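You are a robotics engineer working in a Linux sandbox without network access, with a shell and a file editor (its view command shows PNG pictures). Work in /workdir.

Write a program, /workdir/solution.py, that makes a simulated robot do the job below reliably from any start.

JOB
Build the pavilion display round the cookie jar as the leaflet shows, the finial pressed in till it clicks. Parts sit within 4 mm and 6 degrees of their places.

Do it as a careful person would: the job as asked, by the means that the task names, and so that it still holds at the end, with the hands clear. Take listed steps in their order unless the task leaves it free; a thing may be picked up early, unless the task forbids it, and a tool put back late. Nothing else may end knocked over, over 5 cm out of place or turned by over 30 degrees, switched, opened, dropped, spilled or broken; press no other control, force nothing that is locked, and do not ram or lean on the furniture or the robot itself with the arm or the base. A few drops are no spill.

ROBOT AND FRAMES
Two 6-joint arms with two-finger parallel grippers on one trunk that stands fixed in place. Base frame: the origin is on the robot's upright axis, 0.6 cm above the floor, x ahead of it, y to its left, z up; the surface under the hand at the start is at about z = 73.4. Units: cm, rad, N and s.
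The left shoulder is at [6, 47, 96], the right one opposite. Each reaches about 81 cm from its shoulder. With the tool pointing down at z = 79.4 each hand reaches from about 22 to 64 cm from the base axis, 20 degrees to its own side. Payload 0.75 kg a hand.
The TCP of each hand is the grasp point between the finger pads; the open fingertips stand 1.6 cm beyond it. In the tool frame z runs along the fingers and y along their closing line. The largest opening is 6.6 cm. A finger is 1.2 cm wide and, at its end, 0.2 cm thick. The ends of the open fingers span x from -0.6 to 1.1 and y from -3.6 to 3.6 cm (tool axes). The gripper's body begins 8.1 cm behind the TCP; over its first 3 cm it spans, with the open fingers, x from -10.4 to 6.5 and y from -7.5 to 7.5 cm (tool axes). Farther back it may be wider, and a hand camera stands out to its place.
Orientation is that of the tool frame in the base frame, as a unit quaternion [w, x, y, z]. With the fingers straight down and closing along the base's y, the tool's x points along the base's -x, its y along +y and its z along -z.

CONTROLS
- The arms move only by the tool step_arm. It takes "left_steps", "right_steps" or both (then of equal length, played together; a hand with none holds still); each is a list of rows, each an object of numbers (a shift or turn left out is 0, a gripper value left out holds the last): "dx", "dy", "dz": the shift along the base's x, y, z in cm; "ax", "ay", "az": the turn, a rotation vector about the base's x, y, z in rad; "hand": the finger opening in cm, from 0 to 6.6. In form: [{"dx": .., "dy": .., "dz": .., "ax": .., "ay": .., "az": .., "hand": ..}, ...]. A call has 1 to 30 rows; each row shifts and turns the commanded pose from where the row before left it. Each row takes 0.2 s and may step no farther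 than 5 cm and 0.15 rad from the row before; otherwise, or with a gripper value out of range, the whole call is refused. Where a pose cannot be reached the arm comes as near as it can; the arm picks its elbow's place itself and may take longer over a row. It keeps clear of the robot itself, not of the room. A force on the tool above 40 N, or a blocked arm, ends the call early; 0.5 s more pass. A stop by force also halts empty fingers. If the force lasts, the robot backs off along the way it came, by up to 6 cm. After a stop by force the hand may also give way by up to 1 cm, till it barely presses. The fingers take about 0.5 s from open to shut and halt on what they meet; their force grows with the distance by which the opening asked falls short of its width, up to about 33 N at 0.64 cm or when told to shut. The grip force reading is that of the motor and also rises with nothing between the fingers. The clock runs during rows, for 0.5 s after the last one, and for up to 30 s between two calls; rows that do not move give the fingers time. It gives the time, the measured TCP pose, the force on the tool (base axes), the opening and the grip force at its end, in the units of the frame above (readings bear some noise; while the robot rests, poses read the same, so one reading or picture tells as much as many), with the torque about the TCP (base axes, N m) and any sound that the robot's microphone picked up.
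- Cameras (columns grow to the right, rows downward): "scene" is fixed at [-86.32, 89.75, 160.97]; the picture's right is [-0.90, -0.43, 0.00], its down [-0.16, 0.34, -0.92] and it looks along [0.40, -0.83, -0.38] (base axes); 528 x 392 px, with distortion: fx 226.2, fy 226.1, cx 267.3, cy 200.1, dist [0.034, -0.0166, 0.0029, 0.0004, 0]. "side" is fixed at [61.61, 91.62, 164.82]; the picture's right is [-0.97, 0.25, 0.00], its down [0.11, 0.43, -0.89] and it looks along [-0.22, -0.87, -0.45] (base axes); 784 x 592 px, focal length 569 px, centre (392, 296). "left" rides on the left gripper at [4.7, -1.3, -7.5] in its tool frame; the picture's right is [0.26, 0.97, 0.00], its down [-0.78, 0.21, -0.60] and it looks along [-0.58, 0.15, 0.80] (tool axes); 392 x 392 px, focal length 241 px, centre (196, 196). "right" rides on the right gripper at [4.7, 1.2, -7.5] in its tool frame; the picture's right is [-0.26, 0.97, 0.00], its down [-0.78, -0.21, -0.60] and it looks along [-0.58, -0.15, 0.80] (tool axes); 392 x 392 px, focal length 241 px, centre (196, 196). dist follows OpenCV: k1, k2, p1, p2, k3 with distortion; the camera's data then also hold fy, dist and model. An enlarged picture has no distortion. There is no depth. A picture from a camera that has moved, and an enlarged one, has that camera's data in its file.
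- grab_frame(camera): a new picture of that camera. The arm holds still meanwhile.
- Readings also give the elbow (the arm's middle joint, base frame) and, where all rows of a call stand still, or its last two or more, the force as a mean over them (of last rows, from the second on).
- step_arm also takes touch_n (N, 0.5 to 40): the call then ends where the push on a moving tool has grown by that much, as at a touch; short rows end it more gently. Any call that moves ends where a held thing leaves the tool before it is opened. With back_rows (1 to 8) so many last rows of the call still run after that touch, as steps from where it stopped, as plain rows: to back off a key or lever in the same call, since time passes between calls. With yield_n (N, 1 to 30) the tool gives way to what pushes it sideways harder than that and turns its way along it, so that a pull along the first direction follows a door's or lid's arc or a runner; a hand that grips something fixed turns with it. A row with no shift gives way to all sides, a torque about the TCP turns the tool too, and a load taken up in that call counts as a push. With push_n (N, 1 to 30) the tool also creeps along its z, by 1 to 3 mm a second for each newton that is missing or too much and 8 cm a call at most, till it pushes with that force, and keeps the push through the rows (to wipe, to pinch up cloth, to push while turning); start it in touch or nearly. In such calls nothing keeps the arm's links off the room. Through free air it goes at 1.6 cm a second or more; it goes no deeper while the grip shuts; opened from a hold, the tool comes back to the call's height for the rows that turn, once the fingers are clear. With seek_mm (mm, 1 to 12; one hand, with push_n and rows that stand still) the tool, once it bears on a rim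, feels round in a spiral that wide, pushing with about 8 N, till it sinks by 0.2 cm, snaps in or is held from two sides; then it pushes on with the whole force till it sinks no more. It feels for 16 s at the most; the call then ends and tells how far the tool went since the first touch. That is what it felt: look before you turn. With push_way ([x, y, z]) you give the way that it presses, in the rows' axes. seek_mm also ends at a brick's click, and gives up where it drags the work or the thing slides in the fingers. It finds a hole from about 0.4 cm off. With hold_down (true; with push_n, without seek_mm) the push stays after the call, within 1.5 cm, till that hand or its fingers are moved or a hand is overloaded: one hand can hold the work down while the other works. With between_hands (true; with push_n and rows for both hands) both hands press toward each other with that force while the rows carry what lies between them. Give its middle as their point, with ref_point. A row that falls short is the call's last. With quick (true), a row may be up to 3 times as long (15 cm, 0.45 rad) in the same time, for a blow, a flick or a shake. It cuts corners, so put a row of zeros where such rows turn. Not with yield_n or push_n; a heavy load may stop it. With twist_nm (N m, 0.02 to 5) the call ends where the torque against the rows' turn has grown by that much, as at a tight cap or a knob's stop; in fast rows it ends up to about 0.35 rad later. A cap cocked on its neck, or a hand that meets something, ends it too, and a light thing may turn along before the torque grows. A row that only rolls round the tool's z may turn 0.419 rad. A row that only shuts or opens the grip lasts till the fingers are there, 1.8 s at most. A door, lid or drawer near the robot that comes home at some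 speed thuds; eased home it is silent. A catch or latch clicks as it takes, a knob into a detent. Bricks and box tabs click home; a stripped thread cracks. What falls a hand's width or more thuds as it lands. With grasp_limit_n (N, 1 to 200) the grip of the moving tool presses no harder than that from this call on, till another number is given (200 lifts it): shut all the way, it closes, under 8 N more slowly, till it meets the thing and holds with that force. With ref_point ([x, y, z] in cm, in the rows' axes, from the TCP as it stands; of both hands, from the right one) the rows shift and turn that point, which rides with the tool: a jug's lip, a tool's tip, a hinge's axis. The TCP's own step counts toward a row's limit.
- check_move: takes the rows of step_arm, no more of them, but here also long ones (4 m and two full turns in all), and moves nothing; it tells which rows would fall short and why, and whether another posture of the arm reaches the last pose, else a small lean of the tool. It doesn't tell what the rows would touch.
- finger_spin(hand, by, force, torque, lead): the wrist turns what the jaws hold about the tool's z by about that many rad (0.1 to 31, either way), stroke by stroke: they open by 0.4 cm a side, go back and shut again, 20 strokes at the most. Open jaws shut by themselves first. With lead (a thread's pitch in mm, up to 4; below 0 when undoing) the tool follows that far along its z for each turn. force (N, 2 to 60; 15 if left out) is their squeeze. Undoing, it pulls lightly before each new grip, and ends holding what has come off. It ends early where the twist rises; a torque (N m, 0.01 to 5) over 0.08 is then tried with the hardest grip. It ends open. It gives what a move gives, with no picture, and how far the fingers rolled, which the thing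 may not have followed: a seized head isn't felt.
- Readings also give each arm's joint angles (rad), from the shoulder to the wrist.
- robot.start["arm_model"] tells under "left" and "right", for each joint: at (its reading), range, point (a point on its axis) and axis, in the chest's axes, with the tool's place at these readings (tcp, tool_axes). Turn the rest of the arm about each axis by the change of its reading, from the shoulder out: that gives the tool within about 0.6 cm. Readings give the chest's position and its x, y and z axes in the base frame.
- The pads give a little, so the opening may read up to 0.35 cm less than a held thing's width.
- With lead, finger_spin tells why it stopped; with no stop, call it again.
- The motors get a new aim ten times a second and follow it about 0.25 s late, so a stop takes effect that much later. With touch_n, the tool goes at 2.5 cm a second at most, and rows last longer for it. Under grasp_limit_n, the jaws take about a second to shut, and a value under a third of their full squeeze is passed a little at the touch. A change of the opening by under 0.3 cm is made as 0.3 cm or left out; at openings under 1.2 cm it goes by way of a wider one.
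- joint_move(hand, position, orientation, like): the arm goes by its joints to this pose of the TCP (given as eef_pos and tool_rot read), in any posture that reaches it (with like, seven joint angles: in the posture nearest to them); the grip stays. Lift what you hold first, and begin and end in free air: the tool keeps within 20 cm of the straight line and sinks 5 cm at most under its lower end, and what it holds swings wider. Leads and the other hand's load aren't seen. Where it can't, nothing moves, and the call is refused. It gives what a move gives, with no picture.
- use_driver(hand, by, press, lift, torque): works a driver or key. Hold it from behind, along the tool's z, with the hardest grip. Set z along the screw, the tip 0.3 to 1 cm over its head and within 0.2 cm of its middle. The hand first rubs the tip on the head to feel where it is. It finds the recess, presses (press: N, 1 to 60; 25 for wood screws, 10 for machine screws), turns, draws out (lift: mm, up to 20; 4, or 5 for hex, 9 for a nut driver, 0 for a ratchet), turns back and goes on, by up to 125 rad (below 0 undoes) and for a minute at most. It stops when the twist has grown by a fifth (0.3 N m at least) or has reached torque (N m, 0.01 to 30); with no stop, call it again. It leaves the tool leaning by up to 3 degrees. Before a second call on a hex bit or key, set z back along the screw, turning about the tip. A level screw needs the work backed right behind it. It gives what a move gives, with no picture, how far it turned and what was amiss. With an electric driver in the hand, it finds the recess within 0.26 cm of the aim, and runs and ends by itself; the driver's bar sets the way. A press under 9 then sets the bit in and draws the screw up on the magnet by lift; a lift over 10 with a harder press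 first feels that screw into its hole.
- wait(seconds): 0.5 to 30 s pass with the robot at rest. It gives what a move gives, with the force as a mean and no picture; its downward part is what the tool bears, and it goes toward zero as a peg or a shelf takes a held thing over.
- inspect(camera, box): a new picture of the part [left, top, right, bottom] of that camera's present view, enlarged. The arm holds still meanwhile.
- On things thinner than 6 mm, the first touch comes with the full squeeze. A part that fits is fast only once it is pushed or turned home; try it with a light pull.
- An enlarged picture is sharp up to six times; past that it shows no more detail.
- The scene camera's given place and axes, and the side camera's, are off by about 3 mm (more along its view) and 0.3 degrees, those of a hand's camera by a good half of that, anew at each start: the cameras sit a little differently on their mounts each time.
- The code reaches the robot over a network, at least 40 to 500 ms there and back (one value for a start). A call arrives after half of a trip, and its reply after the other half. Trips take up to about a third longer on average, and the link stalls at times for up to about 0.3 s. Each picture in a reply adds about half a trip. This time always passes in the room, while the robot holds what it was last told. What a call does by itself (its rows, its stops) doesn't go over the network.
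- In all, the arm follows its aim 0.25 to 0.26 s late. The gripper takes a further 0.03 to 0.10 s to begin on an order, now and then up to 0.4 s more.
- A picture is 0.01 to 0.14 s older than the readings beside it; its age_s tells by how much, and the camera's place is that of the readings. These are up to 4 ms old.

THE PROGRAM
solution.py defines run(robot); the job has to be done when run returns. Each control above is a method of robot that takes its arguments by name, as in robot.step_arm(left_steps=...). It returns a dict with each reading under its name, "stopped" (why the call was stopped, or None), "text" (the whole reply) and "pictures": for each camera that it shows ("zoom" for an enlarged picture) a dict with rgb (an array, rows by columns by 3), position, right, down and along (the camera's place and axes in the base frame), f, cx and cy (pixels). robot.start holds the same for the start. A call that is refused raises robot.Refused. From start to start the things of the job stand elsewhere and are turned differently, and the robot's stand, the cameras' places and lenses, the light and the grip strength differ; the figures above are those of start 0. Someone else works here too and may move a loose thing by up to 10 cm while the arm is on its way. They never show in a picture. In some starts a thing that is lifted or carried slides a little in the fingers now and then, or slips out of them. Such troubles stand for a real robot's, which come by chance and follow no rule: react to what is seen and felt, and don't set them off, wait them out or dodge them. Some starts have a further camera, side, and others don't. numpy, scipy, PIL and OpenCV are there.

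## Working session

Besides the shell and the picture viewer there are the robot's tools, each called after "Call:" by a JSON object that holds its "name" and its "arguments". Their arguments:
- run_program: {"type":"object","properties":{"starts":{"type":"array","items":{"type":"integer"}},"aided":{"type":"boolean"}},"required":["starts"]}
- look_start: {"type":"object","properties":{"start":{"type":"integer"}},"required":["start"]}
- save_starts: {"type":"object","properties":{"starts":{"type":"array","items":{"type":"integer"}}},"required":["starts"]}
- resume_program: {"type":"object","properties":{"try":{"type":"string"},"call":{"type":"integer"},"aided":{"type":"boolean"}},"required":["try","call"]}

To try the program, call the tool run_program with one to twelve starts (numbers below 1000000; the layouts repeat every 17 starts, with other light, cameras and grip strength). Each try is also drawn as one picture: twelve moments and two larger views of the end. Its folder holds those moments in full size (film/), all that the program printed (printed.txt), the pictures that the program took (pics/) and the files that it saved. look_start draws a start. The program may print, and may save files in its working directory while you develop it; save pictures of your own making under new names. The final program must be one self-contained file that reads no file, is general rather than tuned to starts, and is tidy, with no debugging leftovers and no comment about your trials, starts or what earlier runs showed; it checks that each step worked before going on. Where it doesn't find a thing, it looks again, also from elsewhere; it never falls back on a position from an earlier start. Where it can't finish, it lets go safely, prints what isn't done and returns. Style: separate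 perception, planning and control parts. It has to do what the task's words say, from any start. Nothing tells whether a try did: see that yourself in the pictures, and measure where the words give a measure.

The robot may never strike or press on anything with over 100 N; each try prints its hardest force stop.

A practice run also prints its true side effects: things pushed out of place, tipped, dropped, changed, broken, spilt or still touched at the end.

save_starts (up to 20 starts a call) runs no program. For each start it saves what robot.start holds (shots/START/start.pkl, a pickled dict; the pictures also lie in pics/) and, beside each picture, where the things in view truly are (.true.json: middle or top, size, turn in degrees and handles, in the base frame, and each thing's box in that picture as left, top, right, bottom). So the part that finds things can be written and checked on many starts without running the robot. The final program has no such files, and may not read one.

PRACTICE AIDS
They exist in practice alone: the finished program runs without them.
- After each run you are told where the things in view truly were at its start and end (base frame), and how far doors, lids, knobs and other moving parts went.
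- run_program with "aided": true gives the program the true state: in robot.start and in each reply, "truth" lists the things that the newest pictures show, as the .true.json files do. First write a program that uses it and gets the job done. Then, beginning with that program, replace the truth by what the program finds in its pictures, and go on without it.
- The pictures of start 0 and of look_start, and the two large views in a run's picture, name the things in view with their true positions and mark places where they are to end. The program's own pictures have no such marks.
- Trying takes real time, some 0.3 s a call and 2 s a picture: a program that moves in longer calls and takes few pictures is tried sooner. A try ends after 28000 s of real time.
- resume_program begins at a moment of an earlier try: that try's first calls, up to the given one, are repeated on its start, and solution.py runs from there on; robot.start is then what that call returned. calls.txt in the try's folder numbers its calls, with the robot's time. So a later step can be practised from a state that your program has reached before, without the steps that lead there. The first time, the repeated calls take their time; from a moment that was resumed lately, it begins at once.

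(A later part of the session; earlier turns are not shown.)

```bash
cd /workdir; cat src/27_kinematics.py src/30_fit.py src/35_world.py
```

```text
# =============================================================================
# Models: kinematics. Joints: waist, shoulder, elbow, forearm roll, wrist pitch, tool roll
# =============================================================================

UPPER_ARM, FOREARM, HAND_LENGTH = np.array([5.95, 0, 30.0]), 30.0, 19.98
UPPER_LENGTH, UPPER_BEND = norm(UPPER_ARM), np.arctan2(UPPER_ARM[0], UPPER_ARM[2])


def links(shoulder, q):
    """The poses of the upper arm, the forearm and the tool."""
    upper = rot_z(q[0]) @ rot_y(q[1])
    fore = upper @ rot_y(q[2])
    tool = fore @ rot_z(q[3]) @ rot_y(q[4]) @ rot_z(q[5])
    elbow = shoulder + upper @ UPPER_ARM
    return (pose(shoulder, upper @ rot_y(UPPER_BEND)), pose(elbow, fore),
            pose(elbow + FOREARM * fore[:, 2] + HAND_LENGTH * tool[:, 2], tool))


def forward(shoulder, q):
    return links(shoulder, q)[2]


def backward(shoulder, T):
    """The joints, with the wrist pitch positive, for tool poses; NaN out of reach."""
    wrist = withdrawn(T, HAND_LENGTH)[..., :3, 3] - shoulder
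    cosine = (norm(wrist) ** 2 - UPPER_LENGTH ** 2 - FOREARM ** 2) / (2 * UPPER_LENGTH * FOREARM)
    bend = np.arccos(np.where(np.abs(cosine) < 1, cosine, np.nan))
    waist, elbow = heading(wrist), bend + UPPER_BEND
    lift = (np.arctan2(norm(wrist[..., :2]), wrist[..., 2]) - UPPER_BEND
            - np.arctan2(FOREARM * np.sin(bend), UPPER_LENGTH + FOREARM * np.cos(bend)))
    M = rot_y(-lift - elbow) @ rot_z(-waist) @ T[..., :3, :3]
    return np.stack([waist, lift, elbow, heading(M[..., 2]), np.arccos(np.clip(M[..., 2, 2], -1, 1)),
                     np.arctan2(M[..., 2, 1], -M[..., 2, 0])], -1)


def joint_twists(shoulder, q, point):
    """The twist about a point that each joint makes, one to a column."""
    upper, fore, tool = links(shoulder, q)
    wrist = withdrawn(tool, HAND_LENGTH)[:3, 3]
    pivots = np.array([shoulder, shoulder, fore[:3, 3], wrist, wrist, wrist])
    axes = np.array([UP, upper[:3, 1], fore[:3, 1], fore[:3, 2], fore[:3, :3] @ rot_z(q[3]) @ Y, tool[:3, 2]])
    return np.hstack([np.cross(axes, point - pivots), axes]).T


def finger_bodies(tool, opening):
    return [(shape, shifted(tool, side * opening / 2 * tool[:3, 1])) for side, shape in FINGERS.items()]


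def arm_bodies(shoulder, q, opening):
    """The arm's pieces as (shape, pose), its camera first."""
    upper, fore, tool = links(shoulder, q)
    return [(LENS, tool), (GRIPPER, tool), (LINK, fore), (LINK, upper)] + finger_bodies(tool, opening)


# =============================================================================
# Perception: fitting outlines to the edges in a picture, in the camera's frame
# =============================================================================

TABLE_RGB = np.array([200.0, 180.0, 160.0])
# Middle and spread of each material's (log red/green, log green/blue), once balanced on the table.
CHROMA = {"wood": ((0.38, 0.42), (0.12, 0.15)),
          "pale": ((0.14, 0.34), (0.07, 0.1)),
          "tile": ((0.66, 0.24), (0.17, 0.12)),
          "red": ((0.95, 0.02), (0.28, 0.10)),
          "teal": ((-0.80, 0.02), (0.35, 0.10)),
          "gold": ((0.28, 1.10), (0.18, 0.42)),
          "paper": ((0.0, -0.01), (0.04, 0.05))}
EYE = np.zeros(3)


def chroma(rgb):
    logs = np.log(rgb + 4.0)
    return logs[..., :2] - logs[..., 1:]


def likeness(rgb, material):
    """From 0 to 1, how well balanced colours match a material."""
    if material == "dark":
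        return 1 / (1 + (rgb.max(-1) / 105) ** 6)
    middle, width = CHROMA[material]
    match = 1 / (1 + ((((chroma(rgb) - middle) / width) ** 2).sum(-1) / 3.5) ** 3)
    return match * (rgb.min(-1) > 170) if material == "paper" else match


def balance(pixels):
    """The gains that give the table, the commonest pale surface among the pixels, its usual colour."""
    pixels = pixels[pixels.sum(1) > 250].astype(float)
    tints, middle = chroma(pixels), 1.3 * chroma(TABLE_RGB)
    for radius in (0.1, 0.07, 0.05, 0.05):
        table = norm(tints - middle) <= max(radius, np.percentile(norm(tints - middle), 10))
        middle = np.median(tints[table], 0)
    return TABLE_RGB / np.median(pixels[table], 0)


class Picture:
    """A colour-balanced picture from a hand's camera. Its frame is (right, down, along)."""

    def __init__(self, data, hand, gain):
        self.rgb = (data["rgb"] * gain).astype(np.float32)
        self.hand, self.f = hand, data["f"]
        self.centre = np.array([data["cx"], data["cy"]]) - 0.5
        self.size = np.array(self.rgb.shape[1::-1])

    def project(self, points):
        return self.f * points[..., :2] / np.maximum(points[..., 2:], 1e-3) + self.centre

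    def rays(self, pixels):
        return np.c_[(pixels - self.centre) / self.f, np.ones(len(pixels))]

    def contains(self, pixels, margin=0):
        return ((pixels >= margin) & (pixels <= self.size - 1 - margin)).all(-1)

    def sample(self, pixels, blur):
        pixels = np.clip(pixels, -10, 2000).astype(np.float32)
        return cv2.remap(cv2.GaussianBlur(self.rgb, (0, 0), blur), pixels[..., 0], pixels[..., 1],
                         cv2.INTER_CUBIC, borderMode=cv2.BORDER_REPLICATE).clip(0)


class Scan:
    """Short lines across a shape's expected outline, and the edges found on them."""

    HALF, PEAKS = 32, 4

    def __init__(self, picture, shape, T, others):
        self.picture = picture
        spacing = max(6 * norm(apply(T, shape.middle)) / picture.f, shape.radius / 40)
        spacing = min(spacing, shape.radius / 7)
        points, tangents, normals, materials, runs = shape.outline(inverse(T)[:3, 3], spacing)
        points, tangents, normals = apply(T, points), tangents @ T[:3, :3].T, normals @ T[:3, :3].T
        keep = picture.contains(picture.project(points), 5) & (points[:, 2] > 2)
        keep[keep] = ~hidden_by(others, points[keep] - 0.25 * unit(points[keep]), EYE, 0.03)
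        for material in set(materials[keep]):
            rows = keep & (materials == material)
            keep[rows] = ~hidden_by(others + [(shape, T)], 4 * points[rows], EYE, -0.01, material)
        self.points, self.materials, self.runs = points[keep], materials[keep], runs[keep]
        self.pixels, self.scale = picture.project(self.points), picture.f / self.points[:, 2]
        across = np.cross(tangents[keep], self.points)
        across *= (np.sign((across * normals[keep]).sum(1)) / (norm(across[:, :2]) + 1e-9))[:, None]
        self.normals = across[:, :2]
        self.jacobian = np.c_[across, np.cross(self.points - T[:3, 3], across)] * self.scale[:, None]

    def measure(self, cov):
        """Scores edges along each line, as far out as the covariance lets the outline lie."""
        self.sigma = np.sqrt(((self.jacobian @ cov) * self.jacobian).sum(1))
        self.step = float(np.clip(2.6 * np.percentile(self.sigma, 80) / (self.HALF - 5), 0.8, 6))
        offsets = np.arange(-self.HALF, self.HALF + 1) * self.step
        lines = self.pixels[:, None] + offsets[:, None] * self.normals[:, None]
        along = self.normals[:, None, ::-1] * (-1.6, 1.6)
        rgb = self.picture.sample(np.concatenate([lines - along, lines, lines + along]), 0.35 + 0.35 * self.step)
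        rgb = rgb.reshape(3, *lines.shape[:2], 3).mean(0)
        slope = norm(np.roll(rgb, -1, 1) - np.roll(rgb, 1, 1))
        inner = (np.roll(rgb, 2, 1) + np.roll(rgb, 3, 1)) / 2
        outer = (np.roll(rgb, -2, 1) + np.roll(rgb, -3, 1)) / 2
        brighter = np.log((outer.sum(-1) + 30) / (inner.sum(-1) + 30))
        contrast = np.hypot(norm(chroma(outer) - chroma(inner)) / 0.12, brighter / 0.3)
        match = np.empty_like(slope)
        for material in set(self.materials):
            rows = self.materials == material
            inside, outside = likeness(inner[rows], material), likeness(outer[rows], material)
            if material == "dark":
                outside = np.clip(1.15 - brighter[rows] / 0.4, 0, 1.15)
            match[rows] = inside * (1 - 0.8 * outside)
        before, after = np.roll(slope, 1, 1), np.roll(slope, -1, 1)
        sharp = slope / cv2.dilate(slope + 1e-6, np.ones((1, 7), np.uint8))
        score = match * contrast ** 2 / (1 + contrast ** 2) * sharp ** 2
        score *= (slope >= before) & (slope > after) & self.picture.contains(lines, 2)
        score[:, :4] = score[:, -4:] = 0
        self.profile = score.astype(np.float32)
        exact = offsets + self.step * (after - before) / np.maximum(2 * (2 * slope - before - after), 1e-6)
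        best = np.argsort(-score, 1)[:, :self.PEAKS]
        self.scores = np.take_along_axis(score, best, 1)
        self.offsets = np.take_along_axis(exact, best, 1) * (self.scores > 0)
        self.noise = np.hypot(0.7 * self.step, 0.025 * self.scale)
        bias = np.hypot(0.2 * self.step, 0.01 * self.scale)
        self.variance = self.noise ** 2 / 4 + np.bincount(self.runs)[self.runs] * bias ** 2

    def nearness(self, twists, width):
        """For each twist of the shape, how well each line's edges agree with it."""
        moved = (twists @ self.jacobian.T)[..., None]
        return self.scores * np.exp(-0.5 * ((self.offsets - moved) / width[:, None]) ** 2)


class Fit:
    """Moves a shape, within a prior covariance, till its outline lies on the picture's edges.

    It gives the pose, how many outline points were looked for and found, and what the picture
    alone says about a twist from that pose, as an information matrix and a pull.
    """

    CLUTTER, FEWEST = 0.06, 12

    def __init__(self, picture, shape, start, cov, others):
        self.pose, self.sought, self.found = start, 0, 0.0
        self.prior, self.moved = np.linalg.inv(cov), np.zeros(6)
        for starts in (30, 10, 4, 1, 1):
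            self.scan = Scan(picture, shape, self.pose, others)
            self.sought = len(self.scan.points)
            if self.sought < self.FEWEST:
                self.found = 0.0
                return
            self.scan.measure(cov)
            change = self._solve(cov, starts)
            self.pose = twisted(self.pose, change)
            self.moved = twist_to(start, self.pose)
            if np.abs(self.scan.jacobian @ change).max() < 2.5 and self.scan.step < 1:
                break
            cov = 9 * np.linalg.inv(self.information + 9 * self.prior) + 0.02 * cov
        self.pull = self.prior @ self.moved

    @property
    def support(self):
        return self.found / max(self.sought, 1)

    def _solve(self, cov, starts):
        scan, J = self.scan, self.scan.jacobian
        x = np.vstack([np.zeros(6), self._guesses(cov, starts - 1)])
        for slack in (0.3, 0.2, 0.13, 0.08, 0.05, 0.03, 0.01, 0, 0, 0):
            width = np.hypot(scan.noise, slack * scan.sigma)
            near = scan.nearness(x, width)
            near /= self.CLUTTER + near.sum(-1, keepdims=True)
            near /= (scan.variance + width ** 2 - scan.noise ** 2)[:, None]
            information = (J.T * near.sum(-1)[:, None]) @ J
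            pull = (near * scan.offsets).sum(-1) @ J - self.prior @ self.moved
            x = np.linalg.solve(information + self.prior, pull[..., None])[..., 0]
        near = scan.nearness(x, scan.noise).sum(-1)
        best = np.argmax(np.log1p(near / self.CLUTTER).sum(1) - self._cost(x))
        self.hits = np.minimum(near[best] / (2 * self.CLUTTER), 1)
        self.information, self.found = information[best], self.hits.sum()
        return x[best]

    def _guesses(self, cov, count):
        """The most promising of many random twists."""
        scan = self.scan
        draws = np.random.default_rng(0).standard_normal((60 * count, 6))
        draws = draws * np.linspace(0.3, 1.3, len(draws))[:, None] @ np.linalg.cholesky(cov).T
        width = 2 * int(np.clip(np.median(scan.sigma) / scan.step / 4, 1, 3)) + 1
        wide = np.log1p(cv2.dilate(scan.profile, np.ones((1, width), np.uint8)) / self.CLUTTER)
        columns = np.clip(np.rint(draws @ scan.jacobian.T / scan.step) + Scan.HALF, 0, 2 * Scan.HALF)
        worth = cv2.blur(wide, (width, 1))[np.arange(len(wide)), columns.astype(int)].sum(1)
        return draws[np.argsort(self._cost(draws) - worth)[:count]]

    def _cost(self, changes):
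        total = changes + self.moved
        return 1.5 * ((total @ self.prior) * total).sum(1)


# =============================================================================
# Perception: one Kalman filter over the arms' errors and the places of all things
# =============================================================================


class Frame:
    """An estimated pose, which may ride on another frame."""

    def __init__(self, local=np.eye(4), parent=None):
        self.local, self.parent = local, parent

    @property
    def world(self):
        return self.local if self.parent is None else self.parent.world @ self.local

    def chain(self):
        return [self] + (self.parent.chain() if self.parent else [])

    def twists(self, point):
        """The twist about a point that each of the frame's six states makes, one to a column."""
        axes = self.parent.world[:3, :3] if self.parent else np.eye(3)
        twists = block_diag(axes, axes)
        twists[:3, 3:] = np.cross(axes.T, point - self.world[:3, 3]).T
        return twists

    def nudge(self, change):
        self.local = twisted(self.local, change)


class Hand(Frame):
    """The end of an arm. Its states are the offsets of the joints from their readings.

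    The tool frame takes up the small error that changes with posture and load.
    """

    def __init__(self, name, shoulder, mount):
        super().__init__()
        self.name, self.shoulder = name, shoulder
        self.readings, self.offsets, self.opening = np.zeros(6), np.zeros(6), WIDEST
        self.tool = Frame(parent=self)
        self.camera = Frame(mount, self.tool)

    @property
    def joints(self):
        return self.readings + self.offsets

    def twists(self, point):
        return joint_twists(self.shoulder, self.joints, point)

    def nudge(self, change):
        self.offsets = self.offsets + change
        self.local = forward(self.shoulder, self.joints)

    def posture(self, tool):
        return backward(self.shoulder, tool @ inverse(self.tool.local))

    def bodies(self):
        """The arm's pieces as (shape, pose), its camera first."""
        return arm_bodies(self.shoulder, self.joints, self.opening)[:4] + finger_bodies(self.tool.world, self.opening)


class Part(Frame):
    """A thing on the table, in a seat of another thing, or in a hand. With no parent it is lost."""

    def __init__(self, kind):
        super().__init__()
        self.kind, self.seat = kind, None

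    @property
    def known(self):
        return not isinstance(self.chain()[-1], Part)

    @property
    def middle(self):
        return apply(self.world, self.kind.middle)

    @property
    def skin(self):
        return apply(self.world, self.kind.skin)


class World:
    """What is believed about the hands and the things, with the covariance of all of it."""

    JOINT_OFFSETS = spread(0.015, 0.04)
    POSTURE_ERROR = spread(0.12, 0.0035)
    READING_ERROR = spread(0.02, 0.0006)
    MOUNT_ERROR = spread(0.2, 0.004)
    SHAPE_ERROR = spread(0.015, 0.0015)
    ON_TABLE = spread(0.015, 0.0015)
    IN_SEAT = spread((0.05, 0.05, 0.02), (0.004, 0.004, 0.01))

    def __init__(self, hands, table_height):
        self.hands, self.table = hands, Frame(pose(table_height * UP))
        self.parts = [Part(kind) for kind in KIT]
        priors = {self.table: spread((0, 0, 1.5), 0), **{part: self.IN_SEAT for part in self.parts}}
        for hand in hands:
            priors.update({hand: self.JOINT_OFFSETS, hand.tool: self.POSTURE_ERROR, hand.camera: self.MOUNT_ERROR})
        self.rows = {frame: slice(6 * k, 6 * k + 6) for k, frame in enumerate(priors)}
        self.cov = block_diag(*priors.values())
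        self.plinth, self.holder = self.of_kind(PLINTH)[0], self.of_kind(HOLDER)[0]
        for post, seat in zip(self.of_kind(POST), HOLDER_SEATS):
            post.parent, post.local = self.holder, seat

    @property
    def level(self):
        return self.table.local[2, 3]

    def of_kind(self, kind):
        return [part for part in self.parts if part.kind is kind]

    def riders(self, frame):
        return [part for part in self.parts if part.parent is frame]

    def held_by(self, hand):
        return next(iter(self.riders(hand.tool)), None)

    def other(self, hand):
        return self.hands[hand is self.hands[0]]

    def shape_of(self, part):
        """The shape of a part with all that rides on it."""
        riders = [(rider.kind, rider.local) for rider in self.riders(part)]
        return Group([(part.kind, pose())] + riders) if riders else part.kind

    def things(self, skip=()):
        return [(part.kind, part.world) for part in self.parts if part.known and part not in skip]

    def move(self, hand, readings):
        """Takes in new joint readings; the posture's error is partly a new one."""
        kept, rows = np.exp(-norm(readings - hand.readings) / 1.2), self.rows[hand.tool]
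        hand.readings = readings
        hand.nudge(np.zeros(6))
        hand.tool.local = twisted(pose(), kept * twist_to(pose(), hand.tool.local))
        self.cov[rows] *= kept
        self.cov[:, rows] *= kept
        self.cov[rows, rows] += (1 - kept ** 2) * self.POSTURE_ERROR

    def loosen(self, frame, cov):
        self.cov[self.rows[frame], self.rows[frame]] += cov

    def put(self, part, parent, T, cov):
        """Starts a part's estimate afresh, riding on a parent."""
        part.parent, part.local = parent, inverse(parent.world) @ T
        self.cov[self.rows[part]] = self.cov[:, self.rows[part]] = 0
        self.loosen(part, cov)

    def put_on_table(self, part, T, shift, turn):
        self.put(part, self.table, T, self.ON_TABLE + spread((shift, shift, 0), (0, 0, turn)))

    def lose(self, part):
        part.local, part.parent = part.world, None

    def jacobian(self, frame, base, point, axes=np.eye(3)):
        """The twist of a frame against a base, about a point and in these axes, for each state."""
        J = np.zeros((6, len(self.cov)))
        for sign, end in ((1, frame), (-1, base)):
            for link in end.chain():
                J[:, self.rows[link]] += sign * link.twists(point)
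        return block_diag(axes.T, axes.T) @ J

    def seen_from(self, frame, camera):
        """A frame's pose in a camera's frame, with its Jacobian and its covariance."""
        J = self.jacobian(frame, camera, frame.world[:3, 3], camera.world[:3, :3])
        return inverse(camera.world) @ frame.world, J, J @ self.cov @ J.T

    def doubt(self, frame, base, points):
        """The largest standard deviation, sideways, of points on a frame against a base."""
        rows = [self.jacobian(frame, base, point)[:2] for point in points]
        return np.sqrt(max(np.linalg.eigvalsh(J @ self.cov @ J.T)[-1] for J in rows))

    def learn(self, frame, camera, fit):
        """Takes in a fit of a frame's shape in a camera's picture."""
        temper = inverse(np.eye(6) + fit.information @ self.SHAPE_ERROR)
        information, pull = temper @ fit.information, temper @ fit.pull
        change = np.zeros(len(self.cov))
        for _ in range(4):
            T, J, cov = self.seen_from(frame, camera)
            gain = self.cov @ J.T @ inverse(np.eye(6) + information @ cov)
            step = gain @ (pull - information @ (twist_to(fit.pose, T) - J @ change)) - change
            change += step
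            for link, rows in self.rows.items():
                link.nudge(step[rows])
            if norm(J @ step) < 0.2:
                break
        self.cov -= gain @ information @ (J @ self.cov)
        self.cov = (self.cov + self.cov.T) / 2
```

```bash
cd /workdir; cat src/40_vision.py src/50_space.py
```

```text
# =============================================================================
# Perception: finding and following the things with the hands' cameras
# =============================================================================

TABLE_HEIGHT = 74.0


def tool_pose(reply, name):
    return pose(reply[name + "_eef_pos"], Rotation.from_quat(np.roll(reply[name + "_tool_rot"], -1)).as_matrix())


def camera_pose(data):
    u, _, v = np.linalg.svd(np.c_[data["right"], data["down"], data["along"]])
    return pose(data["position"], u @ v)


def new_world(start):
    hands = [Hand(name, np.add(start["arm_model"][name]["point"][1], start["chest position"]).round(1),
                  inverse(tool_pose(start, name)) @ camera_pose(start["pictures"][name]))
             for name in ("left", "right")]
    return World(hands, TABLE_HEIGHT)


def some(rows, count):
    return rows[np.random.default_rng(0).permutation(len(rows))[:count]]


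def share_shown(picture, shape, T, others):
    points = apply(T, some(shape.skin, 150))
    points = points[picture.contains(picture.project(points), 5)]
    return (~hidden_by(others, points - 0.6 * unit(points), EYE, 0.05)).sum() / 150


class Spotter:
    """Guesses from colours where a thing lies on the table, outside the known bodies."""

    CELL, UNSEEN, FARTHEST = 4, 0.45, 62

    def __init__(self, picture, kind, shape, level, bodies):
        self.picture, self.kind, self.shape, self.level = picture, kind, shape, level
        self.camera = picture.hand.camera.world
        columns, rows = picture.size // self.CELL
        cells = (grid(range(rows), range(columns))[:, ::-1] + 0.5) * self.CELL
        covered = hidden_by(bodies, 200 * picture.rays(cells), EYE, 0.1).reshape(rows, columns)
        covered = cv2.resize(covered.astype(np.uint8), tuple(picture.size), interpolation=cv2.INTER_NEAREST)
        rgb = cv2.GaussianBlur(picture.rgb, (0, 0), 0.8)
        self.maps = {material: np.pad(np.where(covered, self.UNSEEN, cv2.blur(likeness(rgb, material), (3, 3))),
                                      1, constant_values=self.UNSEEN)
                     for material in set(shape.materials) - {""}}

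    def guesses(self):
        """Lists of poses, each list about one spot, the likeliest first."""
        spots = []
        for _, T in sorted((guess for rest in self.kind.rests for guess in self._lying_as(rest)), key=lambda g: -g[0]):
            middle = apply(T, self.shape.middle)
            if not any(norm(middle - spot) < 0.5 * self.shape.radius for spot, _ in spots):
                spots.append((middle, []))
            poses = min(spots, key=lambda spot: norm(middle - spot[0]))[1]
            poses += [T, pose(middle, rot_z(np.pi)) @ shifted(T, -middle)]
        return [poses for _, poses in spots[:3]]

    def _lying_as(self, rest):
        """Yields the best few scores and poses for one way of lying."""
        shape, rng = self.shape, np.random.default_rng(0)
        shown = ~shape.hides(shape.skin, apply(inverse(rest), 300 * UP), -0.02) & (shape.materials != "")
        shown = some(np.flatnonzero(shown), 80)
        points, materials = apply(rest, shape.skin[shown]), shape.materials[shown]
        anchor = points[materials == self.kind.colour].mean(0)
        points = 0.95 * (points - anchor)
        seeds = some(np.argwhere(self.maps[self.kind.colour] > 0.6)[:, ::-1] - 1, 2000)
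        rays = self.picture.rays(seeds) @ self.camera[:3, :3].T
        rays *= (self.level + anchor[2] - self.camera[2, 3]) / np.minimum(rays[:, 2:], -1e-3)
        places = self.camera[:3, 3] + rays[norm(rays) < self.FARTHEST + shape.radius / 2][:300]
        tries = np.c_[np.repeat(places, 36, 0), np.tile(around(36), len(places))]
        if self.kind is LEAFLET:
            tries = tries[np.sin(heading(tries - self.camera[:, 3]) - tries[:, 3]) > 0.88]
        scores = self._score(tries, points, materials)
        for _ in range(3):
            if scores.max(initial=0) < 0.5:
                return
            best = tries[np.argmax(scores)]
            for reach in (0.12, 0.06, 0.03, 0.02):
                near = best + reach * rng.standard_normal((200, 4)) * (shape.radius, shape.radius, 0, 1)
                worth = self._score(near, points, materials)
                best = near[np.argsort(-worth)[:8]].mean(0)
            scores[norm((tries - best)[:, :2]) < 0.6 * shape.radius] = 0
            if worth.max() > 0.53:
                yield worth.max(), pose(best[:3], rot_z(best[3])) @ shifted(rest, -anchor)

    def _score(self, tries, points, materials):
        spots = points @ rot_z(-tries[:, 3]) + tries[:, None, :3]
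        pixels = self.picture.project(apply(inverse(self.camera), spots))
        u, v = np.moveaxis(np.clip(np.rint(pixels) + 1, 0, self.picture.size + 1).astype(int), -1, 0)
        return sum(self.maps[m][v[:, materials == m], u[:, materials == m]].sum(1) for m in set(materials)) / len(points)


class Vision:
    """Takes pictures, and brings the world up to date with them."""

    SEARCH = spread(0.04, 0.004)
    NUDGED = spread((0.8, 0.8, 0), (0, 0, 0.1))
    SLID = spread((0.6, 0.2, 0.6), (0.04, 0.12, 0.04))

    def __init__(self, robot, world):
        self.robot, self.world = robot, world
        self.samples = {hand: [] for hand in world.hands}
        self.gains = {}

    def shoot(self, hand):
        data = self.robot.grab_frame(camera=hand.name)["pictures"][hand.name]
        if len(self.samples[hand]) < 6:
            self.samples[hand].append(data["rgb"][::4, ::4].reshape(-1, 3))
            self.gains[hand] = balance(np.vstack(self.samples[hand]))
        self.world.loosen(hand.tool, World.READING_ERROR)
        return Picture(data, hand, self.gains[hand])

    def zoom(self, hand, points, border):
        """An enlarged picture of these points and a border round them, or a plain one if they fill the view."""
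        whole = Picture(self.robot.start["pictures"][hand.name], hand, 1)
        pixels = np.clip(whole.project(apply(inverse(hand.camera.world), points)), 0, whole.size)
        border *= whole.f / norm(points.mean(0) - hand.camera.world[:3, 3])
        side = max(np.ptp(pixels, axis=0).max() + 2 * border, whole.size[0] / 5)
        if side > 0.8 * whole.size.min():
            return self.shoot(hand)
        corner = np.clip((pixels.min(0) + pixels.max(0) - side) / 2, 0, whole.size - side).astype(int)
        reply = self.robot.inspect(camera=hand.name, box=np.r_[corner, corner + int(side)].tolist())
        self.world.loosen(hand.tool, World.READING_ERROR)
        return Picture(reply["pictures"]["zoom"], hand, self.gains[hand])

    def bodies(self, picture, skip=()):
        """The known things and the arms, in the frame of a picture's camera."""
        world, back = self.world, inverse(picture.hand.camera.world)
        bodies = world.things(skip) + picture.hand.bodies()[4:] + world.other(picture.hand).bodies()
        return [(shape, back @ T) for shape, T in bodies]

    def find_fingers(self, picture):
        """Learns from the fingers' outline how the camera sits on its mount."""
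        hand = picture.hand
        start, _, cov = self.world.seen_from(hand.tool, hand.camera)
        fingers = Shape(finger(-1, hand.opening) + finger(1, hand.opening), spacing=5)
        fit = Fit(picture, fingers, start, cov + self.SEARCH, [])
        if fit.support > 0.75:
            self.world.learn(hand.tool, hand.camera, fit)
        return fit.support > 0.75

    def track(self, part, picture):
        """Fits a part near where it is believed to be: True if there, False if gone, None if unclear."""
        world, camera = self.world, picture.hand.camera
        start, J, cov = world.seen_from(part, camera)
        shape, others = world.shape_of(part), self.bodies(picture, [part, *world.riders(part)])
        shown = share_shown(picture, shape, start, others)
        if not shown:
            return None
        fit = Fit(picture, shape, start, 2 * cov + self.SEARCH, others)
        if fit.support < 0.7 and fit.sought >= 20 and not isinstance(part.parent, Part):
            own, slack = J[:, world.rows[part]], self.NUDGED if part.parent is world.table else self.SLID
            wider = Fit(picture, shape, start, cov + self.SEARCH + own @ slack @ own.T, others)
            if wider.support > 0.8 and wider.sought > 0.7 * fit.sought:
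                world.loosen(part, slack)
                fit = wider
        if fit.support >= 0.6:
            world.learn(part, camera, fit)
            return True
        return False if fit.support < 0.45 and fit.sought >= 20 and shown > 0.6 else None

    def watch(self, load, base, pictures):
        """Follows a held part, and a base with all that rides on it; gives those that were seen."""
        things = [base, *self.world.riders(base)] if isinstance(base, Part) else []
        self.world.loosen(load, self.SLID / 16)
        if things:
            self.world.loosen(base, self.NUDGED / 100)
        return {thing for picture in pictures for thing in things + [load] if self.track(thing, picture)}

    def spot(self, part, picture):
        """Looks for a lost part anywhere on the table, and then closely; tells whether it was found."""
        world, shape, last_seen = self.world, self.world.shape_of(part), part.local
        others = self.bodies(picture)
        for guesses in Spotter(picture, part.kind, shape, world.level, others).guesses():
            if shape.radius < 3 or self._best_fit(part, guesses, picture, others, 0.55):
                closeup = self.zoom(picture.hand, apply(guesses[0], shape.corners), 2)
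                fit = self._best_fit(part, guesses, closeup, others, 0.72)
                if fit:
                    world.learn(part, picture.hand.camera, fit)
                    return True
        part.local, part.parent = last_seen, None
        return False

    def _best_fit(self, part, guesses, picture, others, support):
        """Puts a part at the guess that fits best; gives the fit if enough shows and has this support."""
        world, shape, fits = self.world, self.world.shape_of(part), []
        for T in guesses:
            world.put_on_table(part, T, 10, 0.1)
            start, _, cov = world.seen_from(part, picture.hand.camera)
            ray = unit(start[:3, 3])
            sideways = block_diag(np.eye(3) - np.outer(ray, ray), np.zeros((3, 3))) / (0.2 + 0.05 * shape.radius) ** 2
            fits.append(Fit(picture, shape, start, inverse(inverse(cov) + sideways) + self.SEARCH, others))
        fit, T = max(zip(fits, guesses), key=lambda pair: pair[0].found - 0.6 * pair[0].sought)
        world.put_on_table(part, T, 10, 1)
        enough = {LEAFLET: 0.4, FINIAL: 0.7}.get(part.kind, 0.85)
        return fit if fit.support > support and share_shown(picture, shape, fit.pose, others) > enough else None

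    def review(self, picture):
        """Checks every thing that the picture should show, and gives those that it does; then looks for lost ones."""
        seen = set()
        for part in self.world.parts:
            there = self.track(part, picture) if part.known else None
            if there:
                seen.add(part)
            elif there is False and part.parent is self.world.table:
                self.world.lose(part)
        for part in self.world.parts:
            if part.parent is None:
                self.spot(part, picture)
        return seen


# =============================================================================
# Planning: postures, clearances, routes and viewpoints
# =============================================================================

PARKED = np.array([0, -0.65, 2.0, 0, 1.6, 0])
LOWEST_JOINTS = np.array([-1.9, -1.2, 0.58, -2.6, 0.3, -2.85])
HIGHEST_JOINTS = np.array([1.9, 1.195, 2.8, 2.6, 2.1, 2.85])
TRAVEL_GAP, ARM_GAP, TALLEST = 2.5, 3.5, 32


def strain(hand, q):
    """How awkward postures are: infinite out of reach, near a limit or near a straight wrist."""
    _, lift, elbow, forearm, pitch, roll = np.moveaxis(q, -1, 0)
    cost = ((beyond(1.15, elbow) / 0.35) ** 2 + (beyond(elbow, 2.4) / 0.3) ** 2 + (beyond(lift, 1.05) / 0.1) ** 2
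            + (beyond(0.7, pitch) / 0.3) ** 2 + (beyond(pitch, 1.85) / 0.2) ** 2 + 0.15 * forearm ** 2 + 0.1 * roll ** 2)
    readings = q - hand.offsets
    return np.where(((readings > LOWEST_JOINTS) & (readings < HIGHEST_JOINTS)).all(-1), cost, np.inf)


def cheapest(costs, surcharge, most):
    """The index of the least cost once a slow surcharge is added, or None; it tries at most so many."""
    best, least = None, np.inf
    for k in np.argsort(costs)[:most]:
        if costs[k] >= least:
            break
        total = costs[k] + surcharge(k)
        if total < least:
            best, least = k, total
    return best


class Room:
    """The table and the bodies, each (shape, pose), that an arm has to keep clear of."""

    def __init__(self, level, things, arm=()):
        self.level = level
        self.clouds = [(apply(T, shape.skin), extra) for bodies, extra in ((things, 0), (arm, ARM_GAP))
                       for shape, T in bodies]
        self.lows = np.array([points.min(0) - extra for points, extra in self.clouds]).reshape(-1, 3)
        self.highs = np.array([points.max(0) + extra for points, extra in self.clouds]).reshape(-1, 3)

    def gap(self, bodies, most=TRAVEL_GAP):
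        """The least distance of these bodies from the room, capped at most."""
        for shape, T in bodies:
            corners = apply(T, shape.corners)
            most = min(most, corners[:, 2].min() - self.level)
            near = ((self.lows < corners.max(0) + most) & (self.highs > corners.min(0) - most)).all(1)
            for points, extra in itertools.compress(self.clouds, near):
                most = shape.gap((points - T[:3, 3]) @ T[:3, :3], most + extra) - extra
        return most


def straight(hand, q, shift):
    """Joints that carry the tool along a line from the posture q, drawn in or tilted where they must be."""
    T = shifted(forward(hand.shoulder, q), np.linspace(0 * shift, shift, int(norm(shift) / 1.5) + 2))
    wrist = withdrawn(T, HAND_LENGTH)[:, :3, 3] - hand.shoulder
    path = backward(hand.shoulder, shifted(T, -unit(wrist) * beyond(norm(wrist), max(58.5, norm(wrist[0])))[:, None]))
    path[:, 4] = np.minimum(path[:, 4], max(q[4], HIGHEST_JOINTS[4] + hand.offsets[4]))
    return path


def route(world, hand, goal):
    """A clear path of joints up, across and down to the goal, as low as may be; None if there is none."""
    load = world.held_by(hand)
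    room = Room(world.level, world.things([load]), world.other(hand).bodies())

    def bodies(q):
        arm = arm_bodies(hand.shoulder, q, hand.opening)
        return arm + ([(load.kind, arm[0][1] @ load.local)] if load else [])

    def rise(q, height):
        lowest = min(apply(T, shape.corners)[:, 2].min() for shape, T in bodies(q))
        return straight(hand, q, beyond(world.level + height, lowest) * UP)

    def clear(path, needed):
        return all(room.gap(bodies(q)) >= needed for q in some(path, len(path)))

    margins = [room.gap(bodies(q)) for q in (hand.joints, goal)]
    for turn in (None, PARKED):
        for height in range(5, 46, 4):
            up, down = rise(hand.joints, height), rise(goal, height)
            stops = [up[-1], down[-1]] if turn is None else [up[-1], turn, down[-1]]
            across = np.vstack([np.linspace(a, b, int(np.abs(b - a) @ (30, 30, 22, 10, 12, 6)) + 2)
                                for a, b in zip(stops, stops[1:])])
            path = np.vstack([up, across, down[::-1]])
            if ((path[:, 4] > 0.15) & (path[:, 4] - hand.offsets[4] < 2.17)).all() and (
                    np.abs(path - hand.offsets)[:, [3, 5]].max() < 3.02 and clear(across[2:-2], 0.9 * TRAVEL_GAP)
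                    and all(clear(leg, 0.7 * min(m, 1.5) - 0.1) for leg, m in zip((up[1:], down[1:]), margins))):
                return path
    return None


def viewpoint(world, hand, points, distance, elevation, floor, busy, subjects=(), across=None):
    """A posture from which a hand's camera has a clear view of points on the subjects, or None.

    It stays above the floor and clear of the busy arm's bodies and, where it can, looks square to the heading across.
    """
    tries = grid(around(24), elevation + np.array([-0.15, 0, 0.2, 0.45]),
                 distance * np.array([0.8, 1, 1.25, 1.6, 2.0]), around(8))
    eyes = pose(points.mean(0), rot_z(tries[:, 0]) @ rot_y(np.pi / 2 + tries[:, 1]) @ rot_z(tries[:, 3]))
    eyes = withdrawn(eyes, tries[:, 2])
    tools = eyes @ inverse(hand.camera.local @ pose(R=rot_x(0.33)))
    q = backward(hand.shoulder, tools)
    costs = (0.4 * strain(hand, q) + 3 * np.abs(tries[:, 1] - elevation) + 2.5 * np.abs(np.log(tries[:, 2] / distance))
             + 0.15 * np.nan_to_num(norm(q - hand.joints)))
    lowest = (tools[:, 2, :3] @ np.vstack([GRIPPER.corners, loft((1.6, 1, 3.6))]).T).min(1) + tools[:, 2, 3]
    costs[lowest < world.level + floor] = np.inf
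    if across is not None:
        costs += 1.5 * np.cos(tries[:, 0] - across) ** 2
    room, blockers = Room(world.level, world.things(), busy), world.things(subjects) + list(busy)

    def surcharge(k):
        if room.gap(arm_bodies(hand.shoulder, q[k], WIDEST), 3) < 3:
            return np.inf
        return 5 * hidden_by(blockers, points, eyes[k, :3, 3], 0).mean()

    best = cheapest(costs, surcharge, 300)
    return None if best is None else q[best]
```

```bash
cd /workdir; cat src/55_moves.py src/57_seats.py
```

```text
# =============================================================================
# Planning: which hand takes which part how, and where it puts it
# =============================================================================

# grasp: the tool in the part's frame. width: of the part there. place: where the part goes, in the
# frame of base. cost: of this move and of all that must follow it.
Move = namedtuple("Move", "cost hand part grasp width opening base place")
# The shut fingertips come down on a part at the pose tool, in the part's frame, and draw it along.
Stroke = namedtuple("Stroke", "hand part tool shift")

RELAY_COST, OPENING_SPARE, HOVER = 3.0, 2.2, 3.0


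def standoff(kind):
    """How far back along the tool the fingers are well clear of a part."""
    return 9.5 if kind is POST else 5.0


def grasps(kind, T):
    """Poses of the tool in the frame of a part that lies at T, with their widths and costs."""
    up, found = T[2, :3], []
    floor = (kind.corners @ up).min() + 0.27
    for rank, grip in enumerate(kind.grips):
        for y, lean in itertools.product(grip.lines, 0.15 * np.arange(-8, 9)):
            if abs(y @ up) < 0.4 and abs(lean) <= grip.lean:
                z = rot(y * lean) @ unit((up @ y) * y - up)
                tip = grip.point + grip.depth * z
                tip -= z * beyond(floor + 0.5 * abs(np.sin(lean)), tip @ up) / np.cos(lean)
                found.append((pose(tip, np.c_[np.cross(y, z), y, z]) @ pose(-FINGERTIP), grip.width, 0.8 * (rank > 0)))
    return [np.array(column) for column in zip(*found)]


def tool_costs(hand, tools):
    lean = angle_between(tools[..., :3, 2], -UP)
    return np.where(lean < 1.65, strain(hand, backward(hand.shoulder, tools)) + 1.2 * lean ** 2, np.inf)


def crowding(world, hand, part, place, grasp, width):
    """The cost of the gripper's nearness to things while it is round a part at a place."""
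    tool, opening = place @ grasp, min(width + OPENING_SPARE, WIDEST)
    q = backward(hand.shoulder, np.array([tool, withdrawn(tool, 2.5), withdrawn(tool, standoff(part.kind)),
                                          shifted(tool, (part.kind.lead + 3) * UP)]))
    if np.isinf(strain(hand, q)).any():
        return np.inf
    at, near, off, _ = (arm_bodies(hand.shoulder, joints, opening) for joints in q)
    room = Room(-np.inf, world.things([part]))
    gap = min(room.gap(at + near, 1.2), room.gap(off, 1.5) - 0.3)
    if gap < 0.25 or Room(world.level, [(part.kind, place)]).gap(at) < 0.15:
        return np.inf
    return 3 * (1.2 - gap) ** 2


def footprints(world, skip):
    return cKDTree(np.vstack([part.skin[:, :2] for part in world.parts if part.known and part not in skip]))


def free_places(world, part, bounds):
    """Poses on the table, within the bounds, where a part could lie as it lies now."""
    kind = part.kind
    lying_now = kind.resting(part.world, world.level)
    lying_now = shifted(lying_now, -apply(lying_now, kind.middle) * (1, 1, 0))
    tries = grid(np.arange(*bounds[:, 0], 3), np.arange(*bounds[:, 1], 3), [0], around(16))
    places = pose(tries[:, :3], rot_z(tries[:, 3])) @ lying_now
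    outline = np.c_[np.vstack([some(kind.corners, 16), some(kind.skin, 16)]), np.ones(min(len(kind.corners), 16) + 16)]
    outline = (outline @ places.transpose(0, 2, 1))[..., :2]
    space = footprints(world, [part]).query(outline, distance_upper_bound=4)[0].min(1)
    keep = (space > 1.8) & ((outline > bounds[0]) & (outline < bounds[1])).all((1, 2))
    return places[keep], 0.4 * beyond(4, space[keep])


def empty_seats(world, base, seats):
    taken = [part.local[:3, 3] for part in world.riders(base)]
    return [seat for seat in seats if all(norm(seat[:3, 3] - p) > 1 for p in taken)]


class Journey:
    """The cheapest way to bring a part to one of some goals, setting it down up to twice on the way.

    Its table holds a cost for each hand, place and grasp. Places that look alike share a station.
    Crowding is slow to work out, so it is added only for entries that the cheapest way uses.
    """

    def __init__(self, world, part, base, goals, bounds):
        self.world, self.part, kind = world, part, part.kind
        self.grasps, self.widths, extra = grasps(kind, part.world)
        alike = kind.turns[part.world[2, :3] @ kind.turns[:, :3, :3] @ part.world[2, :3] > 0.98]
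        stations = [(None, part.world @ alike, 0), (base, goals, 0)]
        if kind is POST:
            stations += [(world.holder, world.holder.world @ seat @ kind.turns, 1)
                         for seat in empty_seats(world, world.holder, HOLDER_SEATS) if world.holder.known]
        if part.parent is world.table:
            stations += [(world.table, [T], cost) for T, cost in zip(*free_places(world, part, bounds))]
        self.bases, places, costs = zip(*stations)
        self.places = np.concatenate(places)
        self.station = np.repeat(np.arange(len(places)), [len(p) for p in places])
        self.table = np.array([tool_costs(hand, self.places[:, None] @ self.grasps) for hand in world.hands])
        self.table += np.array(costs)[self.station, None] + np.where(self.station == 1, 1.5, 0.5)[:, None] * extra

    def first_move(self):
        checked = set()
        for _ in range(500):
            cost, entries = self._cheapest()
            if np.isinf(cost):
                break
            if checked.issuperset(entries):
                return self._move(cost, *entries[:2])
            for hand, place, grasp in set(entries) - checked:
                self.table[hand, place, grasp] += crowding(self.world, self.world.hands[hand], self.part,
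                                                           self.places[place], self.grasps[grasp], self.widths[grasp])
            checked.update(entries)
        return None

    def _cheapest(self):
        """The least cost, and the table's entries for each picking up and setting down."""
        firsts = np.flatnonzero(np.diff(self.station, prepend=-1))
        onward, legs = np.where(self.station == 1, 0, np.inf), []
        for _ in range(3):
            setting = self.table + onward[:, None]
            picking = self.table + setting.min(1, keepdims=True)
            legs.append((picking, setting))
            onward = RELAY_COST + np.minimum.reduceat(picking.min((0, 2)), firsts)
            onward = np.r_[np.inf, 0, onward[2:]][self.station]
        station, entries = 0, []
        while station != 1 and legs:
            picking, setting = legs.pop()
            here = picking[:, self.station == station]
            hand, place, grasp = np.unravel_index(np.argmin(here), here.shape)
            entries += [(hand, firsts[station] + place, grasp), (hand, np.argmin(setting[hand, :, grasp]), grasp)]
            cost = here.min() if len(entries) == 2 else cost
            station = self.station[entries[-1][1]]
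        return cost, entries

    def _move(self, cost, picking, setting):
        (hand, start, grasp), (_, end, _) = picking, setting
        turn, base = inverse(self.part.world) @ self.places[start], self.bases[self.station[end]]
        return Move(cost, self.world.hands[hand], self.part, turn @ self.grasps[grasp], self.widths[grasp],
                    min(self.widths[grasp] + OPENING_SPARE, WIDEST),
                    base, inverse(base.world) @ self.places[end] @ inverse(turn))


def next_move(world, parts, seat, bounds):
    """The first move of the best way to bring any of these parts to a seat on the plinth."""
    moves = [Journey(world, part, world.plinth, world.plinth.world @ seat @ part.kind.turns, bounds).first_move()
             for part in parts]
    return min(filter(None, moves), key=lambda move: move.cost, default=None)


def best_stroke(world, part, options):
    """The best stroke among options, each (hand, where the fingertips bear, shift, cost); or None."""
    strokes, costs = [], []
    for (hand, tip, shift, cost), lean, askew in itertools.product(options, (0.3, 0.5, 0.7, 0.8, 0.9), (-0.4, 0, 0.4)):
        tool = pose(tip, rot_z(heading(tip - hand.shoulder) + askew) @ rot_y(np.pi - lean)) @ pose(-FINGERTIP - 0.5 * X)
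        strokes.append(Stroke(hand, part, tool, shift))
        costs.append(cost + tool_costs(hand, np.array([tool, shifted(tool, shift)])).max() + abs(askew))
    room = Room(world.level, world.things([part]))

    def surcharge(k):
        hand, _, tool, shift = strokes[k]
        gap = min(room.gap(arm_bodies(hand.shoulder, q, 0)) for q in straight(hand, backward(hand.shoulder, tool), shift))
        return 0 if gap > 0.6 else np.inf

    best = cheapest(costs, surcharge, 60)
    return None if best is None else strokes[best]._replace(tool=inverse(part.world) @ strokes[best].tool)


def beam_stroke(world, part):
    """A stroke on a far beam's back edge that draws it, or one end of it, toward an arm."""
    others, options = footprints(world, [part]), []
    for hand, share, length in itertools.product(world.hands, (-0.55, 0, 0.55), (5, 8)):
        tip = apply(part.world, share * part.kind.high[0] * X)
        inward = unit((hand.shoulder - tip) * (1, 1, 0))
        side = np.cross(UP, part.world[:3, 0])
        side *= np.sign(side @ inward)
        shift = length * unit(side + inward)
        moved = 1 + 0.4 * np.sign(share) * (2.5 * part.kind.skin[:, :1] / part.kind.high[0] - np.sign(share))
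        swept = np.vstack([part.skin + t * moved * shift for t in (0.3, 0.65, 1)])
        cost = 2 * beyond(1.5, others.query(swept[:, :2])[0].min()) + (share == 0) - 0.3 * length
        options.append((hand, tip - 1.4 * side + 0.5 * UP, shift, cost))
    return best_stroke(world, part, options)


def site_costs(world, sites):
    """For poses of the plinth, the cost of reaching the most awkward of its seats."""
    worst = np.zeros(len(sites))
    for kind, seats in STEPS:
        tools, _, extra = grasps(kind, kind.rests[0] if kind is FINIAL else pose())
        for seat in seats:
            places = sites[:, None, None] @ seat @ kind.turns[:, None] @ tools
            worst = np.maximum(worst, np.min([tool_costs(hand, places) + extra for hand in world.hands], (0, 2, 3)))
    return worst


def better_site(world):
    """A shift that brings the plinth's seats within easy reach, and the things in its way; or None."""
    plinth, easy = world.plinth, 3.0
    if site_costs(world, plinth.world[None])[0] < easy + 1:
        return None
    shifts = grid(np.arange(-18, 1, 2), np.arange(-18, 19, 2), [0])
    costs = 2 * beyond(site_costs(world, shifted(plinth.world, shifts)), easy - 1) + 0.15 * norm(shifts)

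    def in_the_way(shift):
        swept = sweep(plinth, shift)
        return [part for part in world.riders(world.table) if part is not plinth and swept.gap(part.skin, 1) < 0.8]

    best = cheapest(costs, lambda k: sum(2 if part.kind.grips else np.inf for part in in_the_way(shifts[k])), 200)
    return None if best is None or not shifts[best].any() else (shifts[best], in_the_way(shifts[best]))


def sweep(part, shift):
    corners = apply(part.world, part.kind.corners)
    return Shape([Solid(np.vstack([corners, corners + shift]))], spacing=3)


def plinth_stroke(world, shift):
    """A stroke from within the plinth's recess."""
    tip = apply(world.plinth.world, 2.2 * UP) + 0.8 * unit(shift)
    return best_stroke(world, world.plinth, [(hand, tip, shift, 0) for hand in world.hands])


def clearing_move(world, part, shift, bounds):
    """A move that takes a part out of the way of the plinth's shift."""
    swept = sweep(world.plinth, shift)
    goals = [T for T in free_places(world, part, bounds)[0] if swept.gap(apply(T, some(part.kind.skin, 60)), 6) > 5]
    return Journey(world, part, world.table, np.array(goals), bounds).first_move() if goals else None


def extent(world):
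    """The corners of the stretch of table that the known things cover."""
    points = footprints(world, ()).data
    return np.array([points.min(0), points.max(0)])


def far_first(world, seats):
    places = (world.plinth.world @ seats)[:, :3, 3]
    return seats[np.argsort(-np.min([norm(places - hand.shoulder) for hand in world.hands], 0))]


def fits(part, seat):
    off = twist_to(seat, part.kind.nearest_copy(part.local, seat))
    return norm(off[:3]) < 0.35 and norm(off[3:]) < 0.08


def seated(world, part):
    return part.parent is world.plinth and part.seat is not None


def bearers(world, move):
    return [part for part in world.riders(move.base) if seated(world, part) and part.kind is BEARERS.get(move.part.kind)]


def destination(world, move):
    """Where a move's part goes, given how far the parts that take it are off their own seats."""
    T, under = move.base.world @ move.place, bearers(world, move)
    if not under:
        return T
    mates = apply(T, move.part.kind.mates)
    takers = [min(under, key=lambda part: norm(part.middle - mate)) for mate in mates]
    offs = np.array([apply(part.world @ inverse(move.base.world @ part.seat), mate) - mate
                     for part, mate in zip(takers, mates)])
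    arms = mates - mates.mean(0)
    return twisted(T, np.r_[offs.mean(0), np.cross(arms, offs).sum(0) * UP / max((arms ** 2).sum(), 1)])


def misfit(world, move):
    """How far each mate of a move's part is from its place."""
    return apply(move.part.world, move.part.kind.mates) - apply(destination(world, move), move.part.kind.mates)


def scene_of(world, move):
    """Points round a move's part, its destination and what takes it there."""
    kind, T = move.part.kind, destination(world, move)
    near = np.vstack([part.skin for part in bearers(world, move) or [move.base]])
    near = near[cKDTree(apply(T, kind.mates)).query(near)[0] < 7]
    return np.vstack([apply(move.part.world, kind.corners), apply(T, kind.corners), near])


def watching_posture(world, move):
    """A posture for the free arm from which it sees a move's part go in, or None."""
    hand, kind, T = move.hand, move.part.kind, destination(world, move)
    tool = T @ inverse(move.part.local)
    postures = hand.posture(np.array([tool, hand.tool.world, withdrawn(tool, standoff(kind))]))
    busy = [body for q in postures if np.isfinite(q).all() for body in arm_bodies(hand.shoulder, q, move.opening)]
    points = apply(T, np.vstack([some(kind.skin, 24), np.repeat(kind.mates + kind.lead * UP, 12 // len(kind.mates), 0)]))
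    return viewpoint(world, world.other(hand), points, 28, 0.35, 4, busy, [move.part, *bearers(world, move)],
                     heading(tool[:3, 1]) if kind is FINIAL else None)


# Stretches of the table that each hand looks over: a spot, and how steeply the camera looks down on it.
BEATS = {"right": [((42, -30), 1.35), ((42, -58), 1.35), ((86, -52), 0.75), ((84, -28), 0.75),
                   ((62, -40), 1.35), ((62, -14), 1.35), ((38, -5), 1.35)],
         "left": [((45, -15), 1.0), ((40, 5), 1.35), ((62, 8), 1.35), ((62, 28), 1.35), ((38, 28), 1.35)]}


def lookout(world, hand, spot, elevation):
    """A posture, above all that may stand on the table, from which a hand's camera sees a spot on it."""
    busy = arm_bodies(world.other(hand).shoulder, PARKED, WIDEST)
    return viewpoint(world, hand, np.r_[spot, world.level + 1][None], 45, elevation, TALLEST, busy, world.parts)
```

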